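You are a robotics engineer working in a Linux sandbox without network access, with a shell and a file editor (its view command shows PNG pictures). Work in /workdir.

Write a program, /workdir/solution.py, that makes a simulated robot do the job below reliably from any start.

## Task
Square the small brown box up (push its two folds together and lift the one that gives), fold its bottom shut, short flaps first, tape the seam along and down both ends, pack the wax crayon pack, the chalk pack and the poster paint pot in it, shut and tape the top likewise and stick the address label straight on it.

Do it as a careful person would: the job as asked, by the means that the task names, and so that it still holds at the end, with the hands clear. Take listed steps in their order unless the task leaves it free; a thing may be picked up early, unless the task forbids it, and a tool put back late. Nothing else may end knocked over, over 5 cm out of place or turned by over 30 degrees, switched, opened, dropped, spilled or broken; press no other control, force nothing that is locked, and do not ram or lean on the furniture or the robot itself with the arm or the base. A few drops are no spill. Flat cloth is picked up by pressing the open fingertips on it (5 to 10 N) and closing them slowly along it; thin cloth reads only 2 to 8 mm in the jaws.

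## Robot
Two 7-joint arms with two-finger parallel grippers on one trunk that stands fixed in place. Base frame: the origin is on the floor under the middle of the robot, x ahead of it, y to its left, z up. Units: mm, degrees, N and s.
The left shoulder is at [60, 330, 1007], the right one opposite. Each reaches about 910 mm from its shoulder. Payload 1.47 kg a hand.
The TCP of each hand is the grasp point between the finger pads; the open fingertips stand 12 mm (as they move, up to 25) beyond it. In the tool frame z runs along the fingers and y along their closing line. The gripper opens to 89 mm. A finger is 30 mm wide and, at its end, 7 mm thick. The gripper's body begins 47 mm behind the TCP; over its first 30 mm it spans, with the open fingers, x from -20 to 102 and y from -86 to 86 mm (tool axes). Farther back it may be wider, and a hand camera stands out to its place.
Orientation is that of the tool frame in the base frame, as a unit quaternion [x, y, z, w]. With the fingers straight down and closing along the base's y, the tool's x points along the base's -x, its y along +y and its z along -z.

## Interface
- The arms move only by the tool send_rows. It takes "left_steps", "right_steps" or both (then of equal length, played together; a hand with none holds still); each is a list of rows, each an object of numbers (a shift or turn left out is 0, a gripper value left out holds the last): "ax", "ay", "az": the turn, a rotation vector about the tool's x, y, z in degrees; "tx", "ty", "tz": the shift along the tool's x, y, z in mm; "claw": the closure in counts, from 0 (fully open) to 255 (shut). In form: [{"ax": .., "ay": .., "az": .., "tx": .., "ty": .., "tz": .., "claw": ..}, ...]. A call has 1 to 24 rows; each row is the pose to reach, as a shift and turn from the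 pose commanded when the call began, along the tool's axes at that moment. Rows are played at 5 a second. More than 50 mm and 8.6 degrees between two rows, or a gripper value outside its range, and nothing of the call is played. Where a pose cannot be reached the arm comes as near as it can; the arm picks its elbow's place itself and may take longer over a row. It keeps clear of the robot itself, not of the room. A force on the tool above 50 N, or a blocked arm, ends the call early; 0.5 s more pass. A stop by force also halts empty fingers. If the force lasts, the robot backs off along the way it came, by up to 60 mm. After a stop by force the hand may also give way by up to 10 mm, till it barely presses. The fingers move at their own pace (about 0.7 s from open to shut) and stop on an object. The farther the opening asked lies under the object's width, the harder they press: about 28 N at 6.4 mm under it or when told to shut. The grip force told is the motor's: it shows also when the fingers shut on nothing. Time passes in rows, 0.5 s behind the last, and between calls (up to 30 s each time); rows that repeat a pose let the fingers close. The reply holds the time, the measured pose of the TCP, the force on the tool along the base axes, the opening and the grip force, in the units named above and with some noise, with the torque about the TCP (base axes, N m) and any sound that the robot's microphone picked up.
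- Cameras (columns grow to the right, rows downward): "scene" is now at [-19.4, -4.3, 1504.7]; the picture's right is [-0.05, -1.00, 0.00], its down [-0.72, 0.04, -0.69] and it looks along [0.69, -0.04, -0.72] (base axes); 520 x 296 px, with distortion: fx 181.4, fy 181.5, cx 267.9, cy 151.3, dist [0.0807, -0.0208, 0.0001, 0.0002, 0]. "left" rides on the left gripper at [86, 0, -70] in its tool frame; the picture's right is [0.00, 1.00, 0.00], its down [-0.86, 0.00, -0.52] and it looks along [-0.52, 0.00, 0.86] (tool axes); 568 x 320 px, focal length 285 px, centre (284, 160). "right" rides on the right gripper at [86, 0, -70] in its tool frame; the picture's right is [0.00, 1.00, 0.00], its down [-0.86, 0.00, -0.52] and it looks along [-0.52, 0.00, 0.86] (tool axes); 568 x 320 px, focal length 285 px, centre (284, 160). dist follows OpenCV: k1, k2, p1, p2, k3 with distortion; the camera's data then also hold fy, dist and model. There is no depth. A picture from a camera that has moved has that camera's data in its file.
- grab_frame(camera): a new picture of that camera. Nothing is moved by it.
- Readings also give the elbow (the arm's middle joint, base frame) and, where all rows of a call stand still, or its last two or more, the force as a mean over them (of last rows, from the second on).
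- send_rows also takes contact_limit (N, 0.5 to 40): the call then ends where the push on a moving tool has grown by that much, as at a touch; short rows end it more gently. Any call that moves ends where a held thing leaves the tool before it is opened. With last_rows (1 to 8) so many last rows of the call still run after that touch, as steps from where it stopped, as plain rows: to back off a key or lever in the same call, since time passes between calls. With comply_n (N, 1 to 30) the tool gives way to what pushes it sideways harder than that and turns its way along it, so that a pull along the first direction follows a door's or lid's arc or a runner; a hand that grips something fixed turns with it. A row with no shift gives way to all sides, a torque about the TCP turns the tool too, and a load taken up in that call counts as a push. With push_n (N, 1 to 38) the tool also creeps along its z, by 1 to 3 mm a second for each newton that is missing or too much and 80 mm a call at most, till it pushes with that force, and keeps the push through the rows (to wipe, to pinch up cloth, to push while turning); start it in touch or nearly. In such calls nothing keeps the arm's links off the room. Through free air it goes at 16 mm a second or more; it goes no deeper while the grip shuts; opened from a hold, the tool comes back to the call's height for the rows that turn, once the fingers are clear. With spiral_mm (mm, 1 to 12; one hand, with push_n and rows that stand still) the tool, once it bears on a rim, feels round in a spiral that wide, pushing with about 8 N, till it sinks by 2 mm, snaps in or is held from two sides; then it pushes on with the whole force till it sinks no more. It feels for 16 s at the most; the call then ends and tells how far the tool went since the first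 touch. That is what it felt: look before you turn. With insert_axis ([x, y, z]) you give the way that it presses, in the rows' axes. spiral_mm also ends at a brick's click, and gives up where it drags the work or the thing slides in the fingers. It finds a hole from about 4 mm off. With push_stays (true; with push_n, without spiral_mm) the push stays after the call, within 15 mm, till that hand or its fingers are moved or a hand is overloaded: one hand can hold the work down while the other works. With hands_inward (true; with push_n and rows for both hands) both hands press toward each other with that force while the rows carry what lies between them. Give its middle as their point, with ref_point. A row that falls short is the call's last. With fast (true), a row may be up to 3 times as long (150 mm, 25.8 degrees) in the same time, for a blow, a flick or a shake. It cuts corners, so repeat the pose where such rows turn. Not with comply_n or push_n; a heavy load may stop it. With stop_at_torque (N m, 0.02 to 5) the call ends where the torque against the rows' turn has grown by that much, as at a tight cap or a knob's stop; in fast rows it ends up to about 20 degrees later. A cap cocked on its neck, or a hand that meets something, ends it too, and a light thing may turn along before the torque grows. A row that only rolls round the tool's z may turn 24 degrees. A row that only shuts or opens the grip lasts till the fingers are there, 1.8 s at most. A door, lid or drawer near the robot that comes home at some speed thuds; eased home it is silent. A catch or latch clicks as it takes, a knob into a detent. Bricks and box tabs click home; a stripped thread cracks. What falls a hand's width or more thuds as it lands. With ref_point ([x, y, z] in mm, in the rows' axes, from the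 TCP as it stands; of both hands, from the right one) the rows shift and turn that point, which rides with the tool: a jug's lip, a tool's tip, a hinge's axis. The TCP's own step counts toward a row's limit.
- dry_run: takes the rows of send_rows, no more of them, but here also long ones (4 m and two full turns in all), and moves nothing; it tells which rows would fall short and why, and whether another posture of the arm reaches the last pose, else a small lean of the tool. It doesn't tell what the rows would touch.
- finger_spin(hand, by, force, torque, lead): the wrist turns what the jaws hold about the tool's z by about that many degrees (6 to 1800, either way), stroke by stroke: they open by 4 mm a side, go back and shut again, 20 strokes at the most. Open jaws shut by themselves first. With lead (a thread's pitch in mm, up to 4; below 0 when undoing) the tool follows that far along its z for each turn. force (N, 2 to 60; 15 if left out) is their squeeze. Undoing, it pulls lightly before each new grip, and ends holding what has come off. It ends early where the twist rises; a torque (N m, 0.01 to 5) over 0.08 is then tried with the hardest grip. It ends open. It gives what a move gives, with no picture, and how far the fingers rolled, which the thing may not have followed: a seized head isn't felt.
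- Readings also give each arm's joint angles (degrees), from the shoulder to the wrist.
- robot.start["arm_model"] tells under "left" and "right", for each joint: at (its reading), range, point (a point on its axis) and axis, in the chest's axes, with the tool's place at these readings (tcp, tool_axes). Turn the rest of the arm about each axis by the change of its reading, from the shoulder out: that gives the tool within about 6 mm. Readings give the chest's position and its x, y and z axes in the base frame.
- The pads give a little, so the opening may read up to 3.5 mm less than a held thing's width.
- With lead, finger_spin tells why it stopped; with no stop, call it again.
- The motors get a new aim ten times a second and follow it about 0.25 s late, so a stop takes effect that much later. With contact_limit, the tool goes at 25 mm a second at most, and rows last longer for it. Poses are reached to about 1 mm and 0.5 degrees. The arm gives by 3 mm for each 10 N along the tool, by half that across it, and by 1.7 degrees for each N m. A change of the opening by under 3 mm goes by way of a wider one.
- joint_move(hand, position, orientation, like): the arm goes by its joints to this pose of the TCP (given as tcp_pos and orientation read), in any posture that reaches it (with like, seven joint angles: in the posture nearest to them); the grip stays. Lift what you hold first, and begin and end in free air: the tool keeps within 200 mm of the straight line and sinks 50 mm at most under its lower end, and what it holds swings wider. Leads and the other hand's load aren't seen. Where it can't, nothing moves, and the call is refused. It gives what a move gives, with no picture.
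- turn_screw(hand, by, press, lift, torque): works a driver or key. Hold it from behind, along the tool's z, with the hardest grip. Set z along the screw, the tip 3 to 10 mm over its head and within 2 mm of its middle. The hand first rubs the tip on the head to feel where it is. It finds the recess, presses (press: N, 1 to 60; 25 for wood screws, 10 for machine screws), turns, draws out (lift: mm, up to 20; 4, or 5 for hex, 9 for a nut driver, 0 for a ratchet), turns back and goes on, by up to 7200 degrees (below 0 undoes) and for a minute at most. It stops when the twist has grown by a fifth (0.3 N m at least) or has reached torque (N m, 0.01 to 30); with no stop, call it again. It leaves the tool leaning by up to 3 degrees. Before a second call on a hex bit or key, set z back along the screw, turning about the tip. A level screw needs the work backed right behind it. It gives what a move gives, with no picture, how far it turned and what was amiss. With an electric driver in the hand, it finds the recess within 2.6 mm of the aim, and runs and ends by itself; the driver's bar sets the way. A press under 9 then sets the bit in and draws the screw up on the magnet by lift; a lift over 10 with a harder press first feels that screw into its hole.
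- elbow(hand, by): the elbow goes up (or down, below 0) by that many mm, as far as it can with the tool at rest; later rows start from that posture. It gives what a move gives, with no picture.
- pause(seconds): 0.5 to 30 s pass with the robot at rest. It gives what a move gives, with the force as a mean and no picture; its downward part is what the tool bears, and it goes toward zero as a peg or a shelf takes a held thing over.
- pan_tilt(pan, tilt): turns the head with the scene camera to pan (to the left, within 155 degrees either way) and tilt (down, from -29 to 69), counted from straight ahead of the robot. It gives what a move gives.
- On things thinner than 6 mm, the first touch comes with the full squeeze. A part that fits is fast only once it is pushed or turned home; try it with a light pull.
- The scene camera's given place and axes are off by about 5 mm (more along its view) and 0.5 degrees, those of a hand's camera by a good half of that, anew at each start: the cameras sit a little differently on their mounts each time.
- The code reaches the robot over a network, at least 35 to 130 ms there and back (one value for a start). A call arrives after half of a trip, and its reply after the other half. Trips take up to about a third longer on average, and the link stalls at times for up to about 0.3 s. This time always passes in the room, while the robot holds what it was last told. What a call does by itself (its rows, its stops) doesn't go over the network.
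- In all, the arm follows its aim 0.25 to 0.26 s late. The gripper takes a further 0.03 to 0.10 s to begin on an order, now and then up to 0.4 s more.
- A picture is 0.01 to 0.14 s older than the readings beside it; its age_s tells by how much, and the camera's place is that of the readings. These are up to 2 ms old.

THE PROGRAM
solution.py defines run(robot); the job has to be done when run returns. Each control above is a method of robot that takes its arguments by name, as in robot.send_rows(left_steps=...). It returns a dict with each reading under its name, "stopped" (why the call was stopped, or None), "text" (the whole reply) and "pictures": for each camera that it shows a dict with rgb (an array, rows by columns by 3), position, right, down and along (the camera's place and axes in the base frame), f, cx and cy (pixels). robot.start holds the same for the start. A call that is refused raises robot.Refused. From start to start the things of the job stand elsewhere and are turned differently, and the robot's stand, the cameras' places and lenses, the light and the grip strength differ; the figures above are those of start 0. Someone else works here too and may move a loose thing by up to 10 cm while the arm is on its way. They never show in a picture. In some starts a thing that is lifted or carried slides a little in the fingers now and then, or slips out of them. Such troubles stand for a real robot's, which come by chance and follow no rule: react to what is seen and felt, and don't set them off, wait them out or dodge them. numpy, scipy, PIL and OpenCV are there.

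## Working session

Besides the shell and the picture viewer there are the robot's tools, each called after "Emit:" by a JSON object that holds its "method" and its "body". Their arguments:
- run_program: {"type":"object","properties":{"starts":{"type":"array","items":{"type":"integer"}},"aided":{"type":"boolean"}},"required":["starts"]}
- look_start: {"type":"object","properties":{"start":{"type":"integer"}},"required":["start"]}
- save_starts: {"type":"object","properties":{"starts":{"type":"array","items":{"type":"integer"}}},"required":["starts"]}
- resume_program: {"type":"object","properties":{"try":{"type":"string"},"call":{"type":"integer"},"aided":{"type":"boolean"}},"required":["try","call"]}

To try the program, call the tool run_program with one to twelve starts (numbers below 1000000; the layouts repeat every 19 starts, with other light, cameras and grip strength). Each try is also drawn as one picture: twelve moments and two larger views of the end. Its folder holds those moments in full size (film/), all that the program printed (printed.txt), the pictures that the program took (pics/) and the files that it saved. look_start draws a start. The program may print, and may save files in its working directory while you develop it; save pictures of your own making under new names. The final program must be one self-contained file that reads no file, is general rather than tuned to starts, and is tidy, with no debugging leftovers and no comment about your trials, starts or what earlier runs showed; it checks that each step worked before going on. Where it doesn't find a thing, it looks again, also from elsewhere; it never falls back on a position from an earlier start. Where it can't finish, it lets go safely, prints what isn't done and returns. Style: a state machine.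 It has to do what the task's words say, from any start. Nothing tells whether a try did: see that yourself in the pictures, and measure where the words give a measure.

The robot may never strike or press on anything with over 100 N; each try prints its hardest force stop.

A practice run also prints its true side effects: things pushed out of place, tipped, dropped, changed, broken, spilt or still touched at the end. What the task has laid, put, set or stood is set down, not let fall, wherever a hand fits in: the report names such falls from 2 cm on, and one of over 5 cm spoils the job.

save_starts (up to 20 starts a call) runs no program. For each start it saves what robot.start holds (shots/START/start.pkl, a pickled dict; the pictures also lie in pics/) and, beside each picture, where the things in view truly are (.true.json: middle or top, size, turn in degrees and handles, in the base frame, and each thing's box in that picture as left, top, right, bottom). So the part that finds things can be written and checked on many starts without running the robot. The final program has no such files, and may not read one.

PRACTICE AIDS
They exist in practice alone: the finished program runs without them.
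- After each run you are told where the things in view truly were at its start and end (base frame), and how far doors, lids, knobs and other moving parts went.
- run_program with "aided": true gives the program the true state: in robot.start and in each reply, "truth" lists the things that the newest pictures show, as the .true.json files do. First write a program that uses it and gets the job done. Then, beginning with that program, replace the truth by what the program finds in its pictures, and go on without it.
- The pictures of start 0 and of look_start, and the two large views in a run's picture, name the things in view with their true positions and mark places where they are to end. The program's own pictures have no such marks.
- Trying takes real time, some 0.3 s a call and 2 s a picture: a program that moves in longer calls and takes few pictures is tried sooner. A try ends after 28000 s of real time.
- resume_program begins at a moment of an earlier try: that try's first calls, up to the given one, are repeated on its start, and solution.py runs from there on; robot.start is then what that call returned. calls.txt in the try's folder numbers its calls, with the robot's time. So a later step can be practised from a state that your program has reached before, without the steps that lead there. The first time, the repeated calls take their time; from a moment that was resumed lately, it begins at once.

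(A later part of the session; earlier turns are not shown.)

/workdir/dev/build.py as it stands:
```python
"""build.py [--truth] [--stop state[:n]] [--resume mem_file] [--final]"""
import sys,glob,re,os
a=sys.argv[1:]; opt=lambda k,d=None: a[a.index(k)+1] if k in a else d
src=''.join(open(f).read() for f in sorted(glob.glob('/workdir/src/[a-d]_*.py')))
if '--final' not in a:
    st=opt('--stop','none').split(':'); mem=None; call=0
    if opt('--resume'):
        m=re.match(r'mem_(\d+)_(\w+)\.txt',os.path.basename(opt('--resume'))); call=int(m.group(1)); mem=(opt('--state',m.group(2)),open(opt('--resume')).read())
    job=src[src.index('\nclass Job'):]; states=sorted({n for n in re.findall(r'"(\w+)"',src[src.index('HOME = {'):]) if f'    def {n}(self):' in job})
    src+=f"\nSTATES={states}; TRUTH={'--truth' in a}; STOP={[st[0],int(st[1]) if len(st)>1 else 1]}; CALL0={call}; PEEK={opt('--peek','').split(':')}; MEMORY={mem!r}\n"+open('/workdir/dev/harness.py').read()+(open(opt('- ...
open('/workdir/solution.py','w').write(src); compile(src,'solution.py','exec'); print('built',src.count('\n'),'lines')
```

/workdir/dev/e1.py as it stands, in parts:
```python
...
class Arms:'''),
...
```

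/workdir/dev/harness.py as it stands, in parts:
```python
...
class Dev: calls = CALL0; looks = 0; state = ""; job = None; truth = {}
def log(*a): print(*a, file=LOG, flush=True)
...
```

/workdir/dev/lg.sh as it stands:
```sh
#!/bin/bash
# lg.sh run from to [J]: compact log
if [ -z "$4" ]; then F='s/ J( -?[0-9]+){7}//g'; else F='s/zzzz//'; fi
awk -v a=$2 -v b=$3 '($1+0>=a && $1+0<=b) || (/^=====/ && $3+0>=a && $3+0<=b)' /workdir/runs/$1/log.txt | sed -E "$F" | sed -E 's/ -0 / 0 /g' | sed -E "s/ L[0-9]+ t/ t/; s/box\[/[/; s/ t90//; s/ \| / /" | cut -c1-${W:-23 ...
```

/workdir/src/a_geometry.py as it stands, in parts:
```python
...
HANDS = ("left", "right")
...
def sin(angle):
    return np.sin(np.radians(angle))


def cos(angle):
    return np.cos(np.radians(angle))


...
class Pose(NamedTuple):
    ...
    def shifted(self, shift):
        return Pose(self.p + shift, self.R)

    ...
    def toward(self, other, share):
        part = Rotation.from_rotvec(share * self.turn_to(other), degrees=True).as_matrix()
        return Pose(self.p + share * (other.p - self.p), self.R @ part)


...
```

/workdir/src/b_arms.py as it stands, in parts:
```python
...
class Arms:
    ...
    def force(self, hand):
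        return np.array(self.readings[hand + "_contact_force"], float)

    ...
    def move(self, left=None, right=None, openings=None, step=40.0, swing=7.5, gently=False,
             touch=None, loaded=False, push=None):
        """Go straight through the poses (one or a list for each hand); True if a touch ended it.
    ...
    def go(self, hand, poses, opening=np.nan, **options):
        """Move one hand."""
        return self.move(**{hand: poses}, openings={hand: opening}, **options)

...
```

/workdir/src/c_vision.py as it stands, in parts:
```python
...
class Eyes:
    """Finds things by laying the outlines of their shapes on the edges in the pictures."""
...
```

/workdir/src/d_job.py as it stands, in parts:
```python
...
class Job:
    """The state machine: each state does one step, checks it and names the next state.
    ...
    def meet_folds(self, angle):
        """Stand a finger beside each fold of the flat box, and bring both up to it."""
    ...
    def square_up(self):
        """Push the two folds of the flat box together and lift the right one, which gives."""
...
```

View /workdir/m.png

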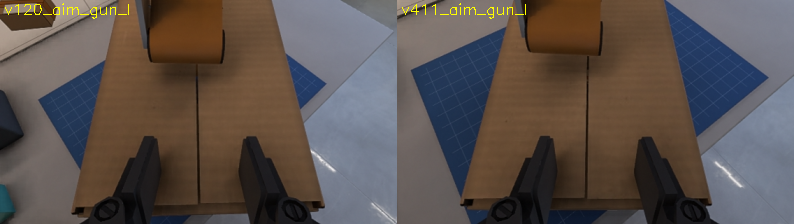

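Emit:
{"method": "run_program", "body": {"starts": [145,149,151,152,154,155,159,160], "aided": true}}

```text
start 145: the program ran to its end; ended at 1084 s after 497 calls; force stops 0; side effects: none; picture: runs/076_start145/film.png
truly, at the start (base frame, mm): wax crayon pack middle [598.0, 72.0, 741.0], turned -107.0 degrees; small brown box inside top [616.0, -139.0, 810.0], turned -93.0 degrees; chalk pack middle [630.0, 157.0, 748.0], turned -91.0 degrees; poster paint pot middle [747.0, 219.0, 758.0], turned 57.0 degrees; address label middle [774.0, 92.0, 805.0], turned -84.0 degrees; small brown box front bottom flap middle [571.0, -137.0, 734.0], turned to 0.0 degrees (shut 90.0, open 0.0); small brown box left bottom flap middle [577.0, -102.0, 740.0], turned to 0.0 degrees (shut 90.0, open 0.0); small brown box back bottom flap middle [564.0, -286.0, 743.0], turned to 0.0 degrees (shut 90.0, open 0.0); small yellow t-shirt middle [731.0, 610.0, 737.0]; small brown box left wall middle [662.0, -106.0, 740.0], turned to 2.0 degrees (shut 90.0, open 0.0); small brown box back wall middle [652.0, -291.0, 743.0], turned to 178.0 degrees (shut 90.0, open 0.0)
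truly, at the end (base frame, mm): small brown box middle [662.0, -115.0, 784.0], turned -33.0 degrees; address label middle [644.0, -150.0, 837.0], turned -123.0 degrees; label feeder middle [773.0, 93.0, 767.0], turned -84.0 degrees; small brown box left top flap middle [556.0, -139.0, 831.0], turned to 90.0 degrees (shut 90.0, open 0.0); small brown box front top flap middle [641.0, -147.0, 835.0], turned to 90.3 degrees (shut 90.0, open 0.0); small brown box left wall middle [524.0, -118.0, 784.0], turned to 91.5 degrees (shut 90.0, open 0.0); small brown box back top flap middle [596.0, -210.0, 835.0], turned to 89.9 degrees (shut 90.0, open 0.0); small brown box back wall middle [575.0, -242.0, 784.0], turned to 88.5 degrees (shut 90.0, open 0.0); red tape gun middle [692.0, -472.0, 759.0], turned 10.0 degrees
truly, parts that move: small brown box front bottom flap turns from 90 (shut) to 0 (open) degrees: 0 at the start, -0.9 to 90.3 on the way, 90 at the end; small brown box left bottom flap turns from 90 (shut) to 0 (open) degrees: 0 at the start, 0 to 98.9 on the way, 89.7 at the end; small brown box back bottom flap turns from 90 (shut) to 0 (open) degrees: 0 at the start, -2.1 to 90.3 on the way, 90 at the end; small brown box left wall turns from 90 (shut) to 0 (open) degrees: 2 at the start, 2 to 133.4 on the way, 91.5 at the end; small brown box back wall turns from 90 (shut) to 0 (open) degrees: 178 at the start, 46.6 to 178 on the way, 88.5 at the end; small brown box back top flap turns from 90 (shut) to 0 (open) degrees: 0 at the start, -25.5 to 90.3 on the way, 89.9 at the end; small brown box left top flap turns from 90 (shut) to 0 (open) degrees: 0 at the start, 0 to 98.4 on the way, 90 at the end; small brown box front top flap turns from 90 (shut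) to 0 (open) degrees: 0 at the start, -26.2 to 90.3 on the way, 90.3 at the end
END None 496

start 149: the program ran to its end; ended at 1226 s after 591 calls; force stops 1, the hardest at 50 N; side effects: none; picture: runs/076_start149/film.png
truly, at the start (base frame, mm): small brown box middle [673.0, -185.0, 734.0], turned -90.0 degrees; wax crayon pack middle [598.0, 2.0, 741.0], turned -87.0 degrees; small brown box inside top [628.0, -185.0, 810.0], turned -90.0 degrees; chalk pack middle [593.0, 90.0, 748.0], turned -94.0 degrees; poster paint pot middle [687.0, 173.0, 758.0], turned -54.0 degrees; address label middle [803.0, 40.0, 805.0], turned -90.0 degrees; small brown box front bottom flap middle [584.0, -185.0, 734.0], turned to 0.0 degrees (shut 90.0, open 0.0); small brown box left bottom flap middle [588.0, -150.0, 740.0], turned to 0.0 degrees (shut 90.0, open 0.0); small brown box back bottom flap middle [584.0, -335.0, 743.0], turned to 0.0 degrees (shut 90.0, open 0.0); small brown box left wall middle [673.0, -150.0, 740.0], turned to 2.0 degrees (shut 90.0, open 0.0); small brown box back wall middle [673.0, -335.0, 743.0], turned to 178.0 degrees (shut 90.0, open 0.0); small brown box left top flap middle [758.0, -150.0, 740.0], turned to 0.0 degrees (shut 90.0, open 0.0); small brown box front top flap middle [762.0, -185.0, 734.0], turned to 0.0 degrees (shut 90.0, open 0.0); small brown box back top flap middle [762.0, -335.0, 743.0], turned to 0.0 degrees (shut 90.0, open 0.0)
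truly, at the end (base frame, mm): small brown box middle [657.0, -155.0, 784.0], turned -35.0 degrees; address label middle [640.0, -189.0, 837.0], turned -125.0 degrees; label feeder middle [800.0, 40.0, 767.0], turned -91.0 degrees; small brown box back top flap middle [596.0, -253.0, 835.0], turned to 89.9 degrees (shut 90.0, open 0.0); small brown box back wall middle [575.0, -284.0, 784.0], turned to 92.5 degrees (shut 90.0, open 0.0); small brown box left top flap middle [556.0, -176.0, 831.0], turned to 89.9 degrees (shut 90.0, open 0.0); small brown box front top flap middle [635.0, -186.0, 835.0], turned to 90.3 degrees (shut 90.0, open 0.0); small brown box left wall middle [524.0, -156.0, 784.0], turned to 87.5 degrees (shut 90.0, open 0.0); red tape gun middle [708.0, -552.0, 759.0], turned 10.0 degrees; small brown box right wall middle [708.0, -283.0, 784.0], turned to 87.5 degrees (shut 90.0, open 0.0)
truly, parts that move: small brown box front bottom flap turns from 90 (shut) to 0 (open) degrees: 0 at the start, 0 to 90.3 on the way, 90 at the end; small brown box left bottom flap turns from 90 (shut) to 0 (open) degrees: 0 at the start, -0.1 to 97.5 on the way, 89.7 at the end; small brown box back bottom flap turns from 90 (shut) to 0 (open) degrees: 0 at the start, -2 to 90.3 on the way, 90 at the end; small brown box left wall turns from 90 (shut) to 0 (open) degrees: 2 at the start, 2 to 132.4 on the way, 87.5 at the end; small brown box back wall turns from 90 (shut) to 0 (open) degrees: 178 at the start, 47.6 to 178 on the way, 92.5 at the end; small brown box left top flap turns from 90 (shut) to 0 (open) degrees: 0 at the start, 0 to 97.8 on the way, 89.9 at the end; small brown box front top flap turns from 90 (shut) to 0 (open) degrees: 0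 at the start, -24.7 to 90.3 on the way, 90.3 at the end; small brown box back top flap turns from 90 (shut) to 0 (open) degrees: 0 at the start, -22.3 to 90.3 on the way, 89.9 at the end
@34 square_up: stopped in row 7 (right hand): the force on the tool passed its limit at 50 N (the readings are from after the stop)
@307 fetch: the chalk pack is no longer where it was
END None 591

start 151: the program ran to its end; ended at 1159 s after 568 calls; force stops 0; side effects: none; picture: runs/076_start151/film.png
truly, at the start (base frame, mm): small brown box middle [656.0, -223.0, 734.0], turned -94.0 degrees; wax crayon pack middle [641.0, 18.0, 741.0], turned 108.0 degrees; small brown box inside top [611.0, -220.0, 810.0], turned -94.0 degrees; chalk pack middle [621.0, 142.0, 748.0], turned 13.0 degrees; poster paint pot middle [755.0, 158.0, 758.0], turned 174.0 degrees; address label middle [819.0, 34.0, 805.0], turned -110.0 degrees; small brown box left bottom flap middle [573.0, -182.0, 740.0], turned to 0.0 degrees (shut 90.0, open 0.0); small brown box front bottom flap middle [567.0, -217.0, 734.0], turned to 0.0 degrees (shut 90.0, open 0.0); small brown box back bottom flap middle [556.0, -366.0, 743.0], turned to 0.0 degrees (shut 90.0, open 0.0); small brown box left wall middle [658.0, -188.0, 740.0], turned to 2.0 degrees (shut 90.0, open 0.0); small brown box back wall middle [645.0, -372.0, 743.0], turned to 178.0 degrees (shut 90.0, open 0.0)
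truly, at the end (base frame, mm): small brown box middle [664.0, -167.0, 784.0], turned -34.0 degrees; address label middle [648.0, -201.0, 837.0], turned -124.0 degrees; label feeder middle [820.0, 33.0, 767.0], turned -110.0 degrees; small brown box back top flap middle [597.0, -261.0, 835.0], turned to 89.9 degrees (shut 90.0, open 0.0); small brown box back wall middle [576.0, -293.0, 784.0], turned to 88.9 degrees (shut 90.0, open 0.0); small brown box left top flap middle [558.0, -189.0, 831.0], turned to 90.0 degrees (shut 90.0, open 0.0); small brown box front top flap middle [643.0, -198.0, 835.0], turned to 90.3 degrees (shut 90.0, open 0.0); small brown box left wall middle [527.0, -168.0, 784.0], turned to 91.1 degrees (shut 90.0, open 0.0); red tape gun middle [698.0, -580.0, 759.0], turned 10.0 degrees; small brown box right wall middle [713.0, -292.0, 784.0], turned to 91.1 degrees (shut 90.0, open 0.0)
truly, parts that move: small brown box left bottom flap turns from 90 (shut) to 0 (open) degrees: 0 at the start, 0 to 97.6 on the way, 89.7 at the end; small brown box front bottom flap turns from 90 (shut) to 0 (open) degrees: 0 at the start, -0.6 to 90.3 on the way, 90 at the end; small brown box back bottom flap turns from 90 (shut) to 0 (open) degrees: 0 at the start, -2 to 90.3 on the way, 90 at the end; small brown box left wall turns from 90 (shut) to 0 (open) degrees: 2 at the start, 2 to 133.3 on the way, 91.1 at the end; small brown box back wall turns from 90 (shut) to 0 (open) degrees: 178 at the start, 46.7 to 178 on the way, 88.9 at the end; small brown box back top flap turns from 90 (shut) to 0 (open) degrees: 0 at the start, -23.8 to 90.3 on the way, 89.9 at the end; small brown box front top flap turns from 90 (shut) to 0 (open) degrees: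 0 at the start, -28.1 to 90.3 on the way, 90.3 at the end; small brown box left top flap turns from 90 (shut) to 0 (open) degrees: 0 at the start, 0 to 98.3 on the way, 90 at the end
@221 set_down: the left hand lost its load
@252 fetch: the right hand lost its load
END None 568

start 152: the program ran to its end; ended at 1058 s after 502 calls; force stops 0; side effects: none; picture: runs/076_start152/film.png
truly, at the start (base frame, mm): small brown box middle [693.0, -188.0, 734.0], turned -94.0 degrees; wax crayon pack middle [578.0, 16.0, 741.0], turned -89.0 degrees; small brown box inside top [649.0, -185.0, 810.0], turned -94.0 degrees; chalk pack middle [627.0, 155.0, 748.0], turned 70.0 degrees; poster paint pot middle [742.0, 216.0, 758.0], turned -159.0 degrees; address label middle [848.0, 35.0, 805.0], turned -92.0 degrees; small brown box front bottom flap middle [605.0, -181.0, 734.0], turned to 0.0 degrees (shut 90.0, open 0.0); small brown box left bottom flap middle [611.0, -147.0, 740.0], turned to 0.0 degrees (shut 90.0, open 0.0); small brown box back bottom flap middle [593.0, -331.0, 743.0], turned to 0.0 degrees (shut 90.0, open 0.0); small brown box left wall middle [696.0, -153.0, 740.0], turned to 2.0 degrees (shut 90.0, open 0.0); small brown box back wall middle [682.0, -338.0, 743.0], turned to 178.0 degrees (shut 90.0, open 0.0)
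truly, at the end (base frame, mm): small brown box middle [668.0, -157.0, 784.0], turned -35.0 degrees; address label middle [650.0, -190.0, 837.0], turned -125.0 degrees; label feeder middle [846.0, 36.0, 767.0], turned -92.0 degrees; small brown box back top flap middle [600.0, -250.0, 835.0], turned to 89.9 degrees (shut 90.0, open 0.0); small brown box back wall middle [578.0, -282.0, 784.0], turned to 89.0 degrees (shut 90.0, open 0.0); small brown box left top flap middle [562.0, -178.0, 831.0], turned to 90.0 degrees (shut 90.0, open 0.0); small brown box front top flap middle [646.0, -188.0, 835.0], turned to 90.3 degrees (shut 90.0, open 0.0); small brown box left wall middle [531.0, -156.0, 784.0], turned to 91.0 degrees (shut 90.0, open 0.0); red tape gun middle [708.0, -544.0, 759.0], turned 6.0 degrees; small brown box right wall middle [715.0, -283.0, 784.0], turned to 91.0 degrees (shut 90.0, open 0.0)
truly, parts that move: small brown box front bottom flap turns from 90 (shut) to 0 (open) degrees: 0 at the start, -0.2 to 90.3 on the way, 90 at the end; small brown box left bottom flap turns from 90 (shut) to 0 (open) degrees: 0 at the start, 0 to 97 on the way, 89.7 at the end; small brown box back bottom flap turns from 90 (shut) to 0 (open) degrees: 0 at the start, -2 to 90.3 on the way, 90 at the end; small brown box left wall turns from 90 (shut) to 0 (open) degrees: 2 at the start, 2 to 132.1 on the way, 91 at the end; small brown box back wall turns from 90 (shut) to 0 (open) degrees: 178 at the start, 47.9 to 178 on the way, 89 at the end; small brown box back top flap turns from 90 (shut) to 0 (open) degrees: 0 at the start, -21.7 to 90.3 on the way, 89.9 at the end; small brown box front top flap turns from 90 (shut) to 0 (open) degrees: 0 at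 the start, -28.4 to 90.3 on the way, 90.3 at the end; small brown box left top flap turns from 90 (shut) to 0 (open) degrees: 0 at the start, 0 to 98.9 on the way, 90 at the end
END None 502

start 154: the program ran to its end; ended at 1099 s after 506 calls; force stops 0; side effects: none; picture: runs/076_start154/film.png
truly, at the start (base frame, mm): wax crayon pack middle [560.0, -35.0, 742.0], turned 94.0 degrees; small brown box inside top [652.0, -188.0, 810.0], turned -85.0 degrees; chalk pack middle [580.0, 71.0, 748.0], turned 134.0 degrees; poster paint pot middle [569.0, 198.0, 758.0], turned -113.0 degrees; address label middle [858.0, 16.0, 805.0], turned -108.0 degrees; small brown box back bottom flap middle [621.0, -341.0, 743.0], turned to 0.0 degrees (shut 90.0, open 0.0); small brown box front bottom flap middle [608.0, -192.0, 734.0], turned to 0.0 degrees (shut 90.0, open 0.0); small brown box left bottom flap middle [609.0, -157.0, 740.0], turned to 0.0 degrees (shut 90.0, open 0.0); small brown box back wall middle [709.0, -334.0, 743.0], turned to 178.0 degrees (shut 90.0, open 0.0); small brown box left wall middle [693.0, -149.0, 740.0], turned to 2.0 degrees (shut 90.0, open 0.0); small brown box back top flap middle [798.0, -326.0, 743.0], turned to 0.0 degrees (shut 90.0, open 0.0); small brown box front top flap middle [785.0, -177.0, 734.0], turned to 0.0 degrees (shut 90.0, open 0.0); small brown box left top flap middle [778.0, -142.0, 740.0], turned to 0.0 degrees (shut 90.0, open 0.0); red tape gun middle [768.0, -568.0, 759.0], turned 7.0 degrees
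truly, at the end (base frame, mm): small brown box middle [665.0, -160.0, 784.0], turned -34.0 degrees; address label middle [644.0, -192.0, 837.0], turned -124.0 degrees; small brown box back top flap middle [597.0, -253.0, 835.0], turned to 89.9 degrees (shut 90.0, open 0.0); label feeder middle [853.0, 17.0, 767.0], turned -108.0 degrees; small brown box back wall middle [575.0, -284.0, 784.0], turned to 88.5 degrees (shut 90.0, open 0.0); small brown box left top flap middle [559.0, -181.0, 831.0], turned to 89.9 degrees (shut 90.0, open 0.0); small brown box front top flap middle [643.0, -191.0, 835.0], turned to 90.3 degrees (shut 90.0, open 0.0); small brown box left wall middle [528.0, -159.0, 784.0], turned to 91.5 degrees (shut 90.0, open 0.0); small brown box right wall middle [712.0, -285.0, 784.0], turned to 91.5 degrees (shut 90.0, open 0.0)
truly, parts that move: small brown box back bottom flap turns from 90 (shut) to 0 (open) degrees: 0 at the start, -1.9 to 90.3 on the way, 90 at the end; small brown box front bottom flap turns from 90 (shut) to 0 (open) degrees: 0 at the start, -1 to 90.3 on the way, 90 at the end; small brown box left bottom flap turns from 90 (shut) to 0 (open) degrees: 0 at the start, 0 to 98.4 on the way, 89.7 at the end; small brown box back wall turns from 90 (shut) to 0 (open) degrees: 178 at the start, 47.7 to 178 on the way, 88.5 at the end; small brown box left wall turns from 90 (shut) to 0 (open) degrees: 2 at the start, 2 to 132.3 on the way, 91.5 at the end; small brown box back top flap turns from 90 (shut) to 0 (open) degrees: 0 at the start, -22.9 to 90.3 on the way, 89.9 at the end; small brown box front top flap turns from 90 (shut) to 0 (open) degrees: 0 at the start, -28 to 90.3 on the way, 90.3 at the end; small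 brown box left top flap turns from 90 (shut) to 0 (open) degrees: 0 at the start, 0 to 99.3 on the way, 89.9 at the end
END None 506

start 155: the program ran to its end; ended at 1137 s after 535 calls; force stops 0; side effects: none; picture: runs/076_start155/film.png
truly, at the start (base frame, mm): small brown box middle [642.0, -189.0, 734.0], turned -89.0 degrees; wax crayon pack middle [640.0, 253.0, 741.0], turned 77.0 degrees; small brown box inside top [598.0, -190.0, 810.0], turned -89.0 degrees; chalk pack middle [619.0, 123.0, 748.0], turned -59.0 degrees; poster paint pot middle [714.0, -24.0, 758.0], turned 130.0 degrees; address label middle [843.0, 58.0, 805.0], turned -90.0 degrees; small brown box left bottom flap middle [557.0, -155.0, 740.0], turned to 0.0 degrees (shut 90.0, open 0.0); small brown box front bottom flap middle [554.0, -191.0, 734.0], turned to 0.0 degrees (shut 90.0, open 0.0); small brown box back bottom flap middle [556.0, -340.0, 743.0], turned to 0.0 degrees (shut 90.0, open 0.0); small brown box left wall middle [642.0, -154.0, 740.0], turned to 2.0 degrees (shut 90.0, open 0.0); small brown box back wall middle [645.0, -339.0, 743.0], turned to 178.0 degrees (shut 90.0, open 0.0); small brown box left top flap middle [727.0, -153.0, 740.0], turned to 0.0 degrees (shut 90.0, open 0.0); small brown box front top flap middle [731.0, -188.0, 734.0], turned to 0.0 degrees (shut 90.0, open 0.0)
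truly, at the end (base frame, mm): small brown box middle [667.0, -162.0, 784.0], turned -34.0 degrees; address label middle [647.0, -196.0, 837.0], turned -124.0 degrees; label feeder middle [842.0, 58.0, 767.0], turned -91.0 degrees; small brown box back top flap middle [598.0, -254.0, 835.0], turned to 89.9 degrees (shut 90.0, open 0.0); small brown box back wall middle [576.0, -286.0, 784.0], turned to 88.3 degrees (shut 90.0, open 0.0); small brown box left top flap middle [560.0, -183.0, 831.0], turned to 90.0 degrees (shut 90.0, open 0.0); small brown box front top flap middle [645.0, -193.0, 835.0], turned to 90.3 degrees (shut 90.0, open 0.0); small brown box left wall middle [529.0, -161.0, 784.0], turned to 91.7 degrees (shut 90.0, open 0.0); red tape gun middle [735.0, -565.0, 759.0], turned 9.0 degrees
truly, parts that move: small brown box left bottom flap turns from 90 (shut) to 0 (open) degrees: 0 at the start, 0 to 99.9 on the way, 89.7 at the end; small brown box front bottom flap turns from 90 (shut) to 0 (open) degrees: 0 at the start, -0.4 to 90.3 on the way, 90 at the end; small brown box back bottom flap turns from 90 (shut) to 0 (open) degrees: 0 at the start, -1.9 to 90.3 on the way, 90 at the end; small brown box left wall turns from 90 (shut) to 0 (open) degrees: 2 at the start, 2 to 132.4 on the way, 91.7 at the end; small brown box back wall turns from 90 (shut) to 0 (open) degrees: 178 at the start, 47.6 to 178 on the way, 88.3 at the end; small brown box left top flap turns from 90 (shut) to 0 (open) degrees: 0 at the start, 0 to 98.5 on the way, 90 at the end; small brown box front top flap turns from 90 (shut) to 0 (open) degrees: 0 at the start, -27.2 to 90.3 on the way, 90.3 at the end; small brown box back top flap turns from 90 (shut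) to 0 (open) degrees: 0 at the start, -25.1 to 90.3 on the way, 89.9 at the end
END None 535

start 159: the program ran to its end; ended at 1193 s after 575 calls; force stops 0; side effects: none; picture: runs/076_start159/film.png
truly, at the start (base frame, mm): small brown box middle [664.0, -191.0, 734.0], turned -80.0 degrees; wax crayon pack middle [692.0, 10.0, 741.0], turned -84.0 degrees; small brown box inside top [620.0, -199.0, 810.0], turned -80.0 degrees; chalk pack middle [654.0, 100.0, 748.0], turned 76.0 degrees; poster paint pot middle [763.0, 205.0, 758.0], turned 111.0 degrees; address label middle [875.0, 45.0, 805.0], turned -94.0 degrees; small brown box left bottom flap middle [575.0, -171.0, 740.0], turned to 0.0 degrees (shut 90.0, open 0.0); small brown box front bottom flap middle [577.0, -207.0, 734.0], turned to 0.0 degrees (shut 90.0, open 0.0); small brown box back bottom flap middle [603.0, -354.0, 743.0], turned to 0.0 degrees (shut 90.0, open 0.0); small brown box left wall middle [658.0, -157.0, 740.0], turned to 2.0 degrees (shut 90.0, open 0.0); small brown box back wall middle [690.0, -339.0, 743.0], turned to 178.0 degrees (shut 90.0, open 0.0); small brown box left top flap middle [742.0, -142.0, 740.0], turned to 0.0 degrees (shut 90.0, open 0.0); small brown box front top flap middle [752.0, -176.0, 734.0], turned to 0.0 degrees (shut 90.0, open 0.0); small brown box back top flap middle [778.0, -323.0, 743.0], turned to 0.0 degrees (shut 90.0, open 0.0)
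truly, at the end (base frame, mm): small brown box middle [694.0, -160.0, 784.0], turned -35.0 degrees; address label middle [674.0, -194.0, 838.0], turned -126.0 degrees; small brown box back top flap middle [627.0, -254.0, 835.0], turned to 89.9 degrees (shut 90.0, open 0.0); label feeder middle [873.0, 46.0, 767.0], turned -95.0 degrees; small brown box back wall middle [605.0, -285.0, 784.0], turned to 89.4 degrees (shut 90.0, open 0.0); small brown box left top flap middle [588.0, -181.0, 831.0], turned to 89.9 degrees (shut 90.0, open 0.0); small brown box left wall middle [557.0, -159.0, 784.0], turned to 90.6 degrees (shut 90.0, open 0.0); small brown box front top flap middle [672.0, -191.0, 835.0], turned to 90.3 degrees (shut 90.0, open 0.0); small brown box right wall middle [741.0, -286.0, 784.0], turned to 90.6 degrees (shut 90.0, open 0.0); red tape gun middle [775.0, -548.0, 759.0], turned 20.0 degrees
truly, parts that move: small brown box left bottom flap turns from 90 (shut) to 0 (open) degrees: 0 at the start, 0 to 97.8 on the way, 89.7 at the end; small brown box front bottom flap turns from 90 (shut) to 0 (open) degrees: 0 at the start, 0 to 90.3 on the way, 90 at the end; small brown box back bottom flap turns from 90 (shut) to 0 (open) degrees: 0 at the start, -1.9 to 90.3 on the way, 90 at the end; small brown box left wall turns from 90 (shut) to 0 (open) degrees: 2 at the start, 2 to 133 on the way, 90.6 at the end; small brown box back wall turns from 90 (shut) to 0 (open) degrees: 178 at the start, 47 to 178 on the way, 89.4 at the end; small brown box left top flap turns from 90 (shut) to 0 (open) degrees: 0 at the start, 0 to 98.8 on the way, 89.9 at the end; small brown box front top flap turns from 90 (shut) to 0 (open) degrees: 0 at the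 start, -27.6 to 90.3 on the way, 90.3 at the end; small brown box back top flap turns from 90 (shut) to 0 (open) degrees: 0 at the start, -21.3 to 90.3 on the way, 89.9 at the end
@353 fetch: the fingers missed the poster paint pot
END None 575

start 160: the program ran to its end; ended at 1075 s after 506 calls; force stops 0; side effects: none; picture: runs/076_start160/film.png
truly, at the start (base frame, mm): small brown box middle [676.0, -198.0, 734.0], turned -99.0 degrees; wax crayon pack middle [585.0, 63.0, 741.0], turned 53.0 degrees; small brown box inside top [632.0, -191.0, 810.0], turned -99.0 degrees; chalk pack middle [708.0, 87.0, 748.0], turned 180.0 degrees; poster paint pot middle [683.0, 223.0, 758.0], turned 171.0 degrees; address label middle [838.0, 50.0, 805.0], turned -92.0 degrees; small brown box front bottom flap middle [588.0, -184.0, 734.0], turned to 0.0 degrees (shut 90.0, open 0.0); small brown box left bottom flap middle [598.0, -150.0, 740.0], turned to 0.0 degrees (shut 90.0, open 0.0); small brown box back bottom flap middle [565.0, -332.0, 743.0], turned to 0.0 degrees (shut 90.0, open 0.0); small brown box left wall middle [681.0, -164.0, 740.0], turned to 2.0 degrees (shut 90.0, open 0.0); small brown box back wall middle [652.0, -346.0, 743.0], turned to 178.0 degrees (shut 90.0, open 0.0)
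truly, at the end (base frame, mm): small brown box middle [669.0, -156.0, 784.0], turned -34.0 degrees; address label middle [653.0, -190.0, 837.0], turned -123.0 degrees; label feeder middle [837.0, 50.0, 767.0], turned -92.0 degrees; small brown box back top flap middle [602.0, -250.0, 835.0], turned to 89.9 degrees (shut 90.0, open 0.0); small brown box back wall middle [580.0, -282.0, 784.0], turned to 88.4 degrees (shut 90.0, open 0.0); small brown box left top flap middle [563.0, -179.0, 831.0], turned to 89.9 degrees (shut 90.0, open 0.0); small brown box front top flap middle [648.0, -188.0, 835.0], turned to 90.3 degrees (shut 90.0, open 0.0); small brown box left wall middle [532.0, -157.0, 784.0], turned to 91.6 degrees (shut 90.0, open 0.0); small brown box right wall middle [718.0, -281.0, 784.0], turned to 91.6 degrees (shut 90.0, open 0.0); red tape gun middle [768.0, -553.0, 759.0], turned 12.0 degrees
truly, parts that move: small brown box front bottom flap turns from 90 (shut) to 0 (open) degrees: 0 at the start, -1.5 to 90.3 on the way, 90 at the end; small brown box left bottom flap turns from 90 (shut) to 0 (open) degrees: 0 at the start, 0 to 98.1 on the way, 89.7 at the end; small brown box back bottom flap turns from 90 (shut) to 0 (open) degrees: 0 at the start, -1.9 to 90.3 on the way, 90 at the end; small brown box left wall turns from 90 (shut) to 0 (open) degrees: 2 at the start, 2 to 133.1 on the way, 91.6 at the end; small brown box back wall turns from 90 (shut) to 0 (open) degrees: 178 at the start, 46.9 to 178 on the way, 88.4 at the end; small brown box back top flap turns from 90 (shut) to 0 (open) degrees: 0 at the start, -23.3 to 90.3 on the way, 89.9 at the end; small brown box front top flap turns from 90 (shut) to 0 (open) degrees: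 0 at the start, -28.8 to 90.3 on the way, 90.3 at the end; small brown box left top flap turns from 90 (shut) to 0 (open) degrees: 0 at the start, 0 to 100.2 on the way, 89.9 at the end
END None 506
```

```bash
cd /workdir; cp -r src src_076; W=150 dev/lg.sh 076_start149 24 36 | grep -v LOOK | sed 's/ t0//; s/ cpu.*//'; for r in runs/07[56]_start* runs/069_start*; do awk '/^===== square_up/{f=1;n=0;next} /^=====/{f=0} f&&/\|r /{n++; if(n>=5&&n<=8){match($0,/\|r [-0-9 ]+F [-0-9]+ [-0-9]+/); s=substr($0,RSTART,RLENGTH); k=split(s,a," "); printf "%s ", a[k]}} END{printf "| "}' $r/log.txt; done
```

```text
24 t56 |l 665 -54 915 F 0 -0 0 w89 |r 642 -475 930 F -1 0 0 w89 [673 -185 734] y-90
26 SEE box sup 0.90 673 -260 732 a-0.2 opened 2 err 0.3 0.4 -0.2 0.0
===== square_up 26
27 t57 |l 667 -54 831 F 0 0 0 w0 |r 644 -476 831 F 0 -1 1 w0 [673 -185 734] y-90 rw=2
28 t60 |l 666 -51 762 F 0 0 0 w0 |r 644 -477 764 F 0 -1 0 w0 [673 -185 734] y-90 rw=2
29 t62 |l 667 -66 764 F 0 0 0 w0 |r 644 -462 766 F 1 0 0 w0 [673 -186 734] y-90 rw=2
30 t63 |l 666 -66 762 F -1 0 0 w0 |r 644 -463 767 F 0 -0 0 w0 [673 -187 734] y-90 rw=2
31 t64 |r 643 -448 766 F -1 -12 0 w0 |(l F 1 11 1) [675 -174 734] y-91 rw=2
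32 t66 |r 640 -429 767 F -2 -28 1 w0 |(l F 0 26 5) [680 -155 734] y-92 rw=2
33 t69 |r 641 -424 800 F -2 -28 2 w0 |(l F 2 28 5) [680 -153 743] y-92 t5 rw=2
34 t71 |r 642 -427 835 F -1 -1 -1 w0 [680 -160 751] y-92 t9 rw=5 STOP stopped in row 7 (right hand): the force on the tool passed its limit at 50 N (t
===== find_box 36
-11 -30 -30 -7 | -10 -32 -29 -6 | -12 -29 -26 -8 | -12 -28 -25 -7 | -12 -31 -27 -7 | -11 -30 -29 -7 | -11 -30 -28 -6 | -12 -30 -28 -4 | -11 -30 -28 -8 | -12 -28 -28 -1 -12 -32 -29 -9 | -12 -27 -25 -7 | -10 -30 -28 -6 | -12 -30 -27 -4 | -12 -28 -26 -8 | -12 -30 -27 -4 | -12 -28 -25 -7 | -14 -27 -23 -8 | -13 -27 -26 -6 | -12 -28 -26 -6 | -13 -26 -24 -7 | -12 -29 -25 -7 | -13 -30 -29 -22 -13 -31 -28 -8 | -12 -28 -24 -8 | 
```

```bash
cd /workdir && cat > dev/s1.py <<'EOF'
import sys,re,glob
for f in sorted(sum((glob.glob(f'/workdir/runs/{p}*/log.txt') for p in sys.argv[1:]),[])):
    for blk in re.findall(r'===== square_up.*?\n(.*?)(?:=====|\Z)',open(f).read(),re.S):
        L=[l for l in blk.split('\n') if re.match(r'\d+ L',l)]
        if len(L)<8: continue
        z=re.findall(r'\|[lr] \S+ \S+ (\d+) F \S+ \S+ (\S+)',L[3]); o=[]
        for l in L[5:8]:
            r=re.search(r'\|r \S+ \S+ (\d+) F \S+ (\S+) (\S+)',l); lf=re.search(r'\(l F \S+ \S+ (\S+)\)',l); t=re.search(r' t(\d+) .*rw=(\d+)',l.split('box[')[-1])
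            o.append(f"F{r.group(2)},{r.group(3)} l{lf.group(1) if lf else 0} t{t.group(1) if t else '?'} rw{t.group(2) if t else '?'}".replace('-0','0'))
        print(f.split('/')[-2][9:].rjust(3),z[0][0],z[1][0],'|',' | '.join(o))
EOF
dev/py dev/s1.py 069 075 076
```

```text
106 763 766 | F-27,1 l6 t0 rw4 | F-23,4 l6 t0 rw16 | F-8,4 l0 t0 rw49
108 762 765 | F-27,1 l5 t0 rw3 | F-26,4 l5 t0 rw16 | F-6,4 l1 t0 rw48
109 762 765 | F-28,0 l4 t0 rw3 | F-26,5 l5 t0 rw16 | F-6,4 l0 t0 rw49
110 761 765 | F-26,1 l4 t0 rw2 | F-24,4 l5 t0 rw15 | F-7,5 l1 t0 rw48
115 762 764 | F-29,0 l5 t0 rw3 | F-25,4 l7 t0 rw16 | F-7,5 l1 t0 rw48
118 763 765 | F-30,1 l8 t1 rw2 | F-29,4 l6 t6 rw2 | F-22,7 l6 t18 rw2
118 762 765 | F-31,2 l9 t0 rw4 | F-28,7 l10 t0 rw18 | F-8,6 l2 t0 rw48
123 762 764 | F-28,1 l3 t0 rw3 | F-24,5 l3 t0 rw16 | F-8,5 l1 t0 rw48
133 762 766 | F-30,1 l4 t0 rw2 | F-30,3 l4 t5 rw2 | F-7,5 l1 t0 rw49
135 762 764 | F-32,1 l7 t0 rw3 | F-29,6 l7 t0 rw17 | F-6,5 l2 t0 rw48
136 762 765 | F-29,2 l6 t0 rw3 | F-26,5 l6 t0 rw16 | F-8,6 l1 t0 rw49
138 764 765 | F-28,0 l4 t0 rw3 | F-25,6 l4 t0 rw16 | F-7,3 l4 t0 rw49
139 762 765 | F-31,1 l6 t0 rw4 | F-27,6 l6 t0 rw17 | F-7,5 l2 t0 rw49
140 762 765 | F-30,1 l5 t0 rw2 | F-29,3 l3 t6 rw2 | F-7,5 l3 t0 rw48
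141 763 766 | F-30,0 l5 t0 rw3 | F-28,5 l5 t0 rw15 | F-6,4 l2 t0 rw49
143 762 766 | F-30,2 l6 t0 rw2 | F-28,7 l4 t0 rw16 | F-4,3 l0 t0 rw47
145 763 765 | F-30,1 l2 t0 rw2 | F-28,6 l5 t0 rw15 | F-8,5 l0 t0 rw48
149 762 767 | F-28,1 l5 t0 rw2 | F-28,2 l5 t5 rw2 | F-1,-1 l0 t9 rw5
149 763 764 | F-32,1 l7 t0 rw2 | F-29,4 l6 t0 rw16 | F-9,6 l2 t0 rw48
151 763 766 | F-27,0 l4 t0 rw3 | F-25,6 l6 t0 rw16 | F-7,4 l1 t0 rw49
152 762 765 | F-30,1 l6 t0 rw2 | F-28,4 l6 t0 rw16 | F-6,4 l2 t0 rw48
154 762 764 | F-30,0 l6 t0 rw4 | F-27,5 l5 t0 rw16 | F-4,2 l2 t0 rw46
155 762 765 | F-28,2 l7 t0 rw3 | F-26,6 l6 t0 rw16 | F-8,6 l2 t0 rw49
159 761 765 | F-30,2 l6 t0 rw4 | F-27,6 l7 t0 rw17 | F-4,1 l4 t0 rw46
160 762 764 | F-28,1 l3 t0 rw2 | F-25,4 l5 t0 rw16 | F-7,5 l3 t0 rw48
```

```bash
cd /workdir && cat > dev/x1.py <<'EOF'

def run(robot):
    job = Dev.job = Job(Arms(robot), Eyes()); m = eval(MEMORY[1]); job.__dict__.update(m["job"]); arms = job.arms; tube = job.tube; Dev.state = "x"
    left, right = job.meet_folds(tube.angle)
    def lifted(angle, squeeze, higher=0):
        return right.shifted((150 * sin(angle) + higher) * Z - (150 * (1 - cos(angle)) + squeeze) * tube.right)
    arms.move(left=left.shifted(-1.7 * Z), right=right)
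    arms.go("right", lifted(0, 26), step=8, loaded=True)
    firm = np.clip(26 * 28 / (arms.force("right") @ tube.right), 35, 70); log("firm", firm)
    arms.go("right", lifted(0, firm), step=5, loaded=True)
    arms.go("right", lifted(12, firm), step=3, loaded=True)
    for h in HANDS: keep(arms, h)
    way = [lifted(12, firm), lifted(20, 0.75 * firm, -3), lifted(30, 0.55 * firm, -3), lifted(45, 24, -4)]
    try:
        for a, b in zip(way, way[1:]):
            for s in (1/3, 2/3, 1): arms.go("right", a.toward(b, s), step=8, loaded=True)
    except Trouble as e: print(e)
EOF
dev/py dev/build.py --resume runs/076_start149/mem_026_square_up.txt --extra dev/x1.py
```

```text
built 1959 lines
```

Emit:
{"method": "resume_program", "body": {"try": "076_start149", "call": 26, "aided": true}}

```text
start 149: the program ran to its end; ended at 76 s after 18 calls; force stops 0; side effects: parcel back is still touched; parcel left is still touched; picture: runs/077_start149/film.png
truly, at the start (base frame, mm): small brown box middle [673.0, -185.0, 734.0], turned -90.0 degrees; wax crayon pack middle [598.0, 2.0, 741.0], turned -87.0 degrees; small brown box inside top [628.0, -185.0, 810.0], turned -90.0 degrees; chalk pack middle [593.0, 90.0, 748.0], turned -94.0 degrees; poster paint pot middle [687.0, 173.0, 758.0], turned -54.0 degrees; address label middle [803.0, 40.0, 805.0], turned -90.0 degrees; small brown box front bottom flap middle [584.0, -185.0, 734.0], turned to 0.0 degrees (shut 90.0, open 0.0); small brown box left bottom flap middle [588.0, -150.0, 740.0], turned to 0.0 degrees (shut 90.0, open 0.0); small brown box back bottom flap middle [584.0, -335.0, 743.0], turned to 0.0 degrees (shut 90.0, open 0.0); small brown box left wall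 middle [673.0, -150.0, 740.0], turned to 2.0 degrees (shut 90.0, open 0.0); small brown box back wall middle [673.0, -335.0, 743.0], turned to 178.0 degrees (shut 90.0, open 0.0); small brown box left top flap middle [758.0, -150.0, 740.0], turned to 0.0 degrees (shut 90.0, open 0.0); small brown box front top flap middle [762.0, -185.0, 734.0], turned to 0.0 degrees (shut 90.0, open 0.0); small brown box back top flap middle [762.0, -335.0, 743.0], turned to 0.0 degrees (shut 90.0, open 0.0)
truly, at the end (base frame, mm): small brown box middle [677.0, -170.0, 734.0], turned -91.0 degrees; wax crayon pack middle [598.0, 2.0, 741.0], turned -87.0 degrees; small brown box inside top [633.0, -170.0, 811.0], turned -91.0 degrees; chalk pack middle [593.0, 90.0, 748.0], turned -94.0 degrees; address label middle [803.0, 40.0, 805.0], turned -90.0 degrees; small brown box left wall middle [678.0, -110.0, 792.0], turned to 46.9 degrees (shut 90.0, open 0.0); small brown box left bottom flap middle [593.0, -109.0, 792.0], turned to 0.0 degrees (shut 90.0, open 0.0); small brown box right wall middle [675.0, -333.0, 789.0], turned to 46.9 degrees (shut 90.0, open 0.0); small brown box left top flap middle [763.0, -112.0, 792.0], turned to 0.0 degrees (shut 90.0, open 0.0); small brown box right bottom flap middle [590.0, -332.0, 789.0], turned to -0.0 degrees (shut 90.0, open 0.0); small brown box back wall middle [676.0, -273.0, 847.0], turned to 133.1 degrees (shut 90.0, open 0.0); small brown box back bottom flap middle [587.0, -271.0, 847.0], turned to 0.0 degrees (shut 90.0, open 0.0); small brown box front bottom flap middle [589.0, -169.0, 734.0], turned to 0.0 degrees (shut 90.0, open 0.0); small brown box right top flap middle [760.0, -334.0, 789.0], turned to -0.0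 degrees (shut 90.0, open 0.0); small brown box front top flap middle [766.0, -172.0, 734.0], turned to 0.0 degrees (shut 90.0, open 0.0); label feeder middle [804.0, 40.0, 767.0], turned -90.0 degrees
truly, parts that move: small brown box front bottom flap turns from 90 (shut) to 0 (open) degrees: 0 at the start, 0 to 0 on the way, 0 at the end; small brown box left bottom flap turns from 90 (shut) to 0 (open) degrees: 0 at the start, 0 to 0 on the way, 0 at the end; small brown box back bottom flap turns from 90 (shut) to 0 (open) degrees: 0 at the start, 0 to 0 on the way, 0 at the end; small brown box left wall turns from 90 (shut) to 0 (open) degrees: 2 at the start, 2 to 46.9 on the way, 46.9 at the end; small brown box back wall turns from 90 (shut) to 0 (open) degrees: 178 at the start, 133.1 to 178 on the way, 133.1 at the end; small brown box left top flap turns from 90 (shut) to 0 (open) degrees: 0 at the start, 0 to 0 on the way, 0 at the end; small brown box front top flap turns from 90 (shut) to 0 (open) degrees: 0 at the start, 0 to 0 on the way, 0 at the end; small brown box back top flap turns from 90 (shut) to 0 (open) degrees: 0 at the start, 0 to 0 on the way, 0 at the end
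```

```bash
cd /workdir && ls && wc -l src/*.py && grep -n "EXP" src/*.py && cat dev/build.py
```

```text
all_scene.png
dev
m.png
m2.png
pics
runs
shots
solution.py
src
src_064
src_069
src_076
start0
  465 src/a_geometry.py
  184 src/b_arms.py
  199 src/c_vision.py
  103 src/c_where.py
  885 src/d_job.py
 1836 total
src/d_job.py:459:            log("EXP sag", sag, "%.1f" % drops.max())
src/d_job.py:643:        log("EXP inside", name[:5], list(self.tint_areas.values()))
src/d_job.py:779:        log("EXP feeder", support)
"""build.py [--truth] [--stop state[:n]] [--resume mem_file] [--final]"""
import sys,glob,re,os
a=sys.argv[1:]; opt=lambda k,d=None: a[a.index(k)+1] if k in a else d
src=''.join(open(f).read() for f in sorted(glob.glob('/workdir/src/[a-d]_*.py')))
if '--final' not in a:
    st=opt('--stop','none').split(':'); mem=None; call=0
    if opt('--resume'):
        m=re.match(r'mem_(\d+)_(\w+)\.txt',os.path.basename(opt('--resume'))); call=int(m.group(1)); mem=(opt('--state',m.group(2)),open(opt('--resume')).read())
    job=src[src.index('\nclass Job'):]; states=sorted({n for n in re.findall(r'"(\w+)"',src[src.index('HOME = {'):]) if f'    def {n}(self):' in job})
    src+=f"\nSTATES={states}; TRUTH={'--truth' in a}; STOP={[st[0],int(st[1]) if len(st)>1 else 1]}; CALL0={call}; PEEK={opt('--peek','').split(':')}; MEMORY={mem!r}\n"+open('/workdir/dev/harness.py').read()+(open(opt('--extra')).read() if opt('--extra') else '')
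open('/workdir/solution.py','w').write(src); compile(src,'solution.py','exec'); print('built',src.count('\n'),'lines')
```

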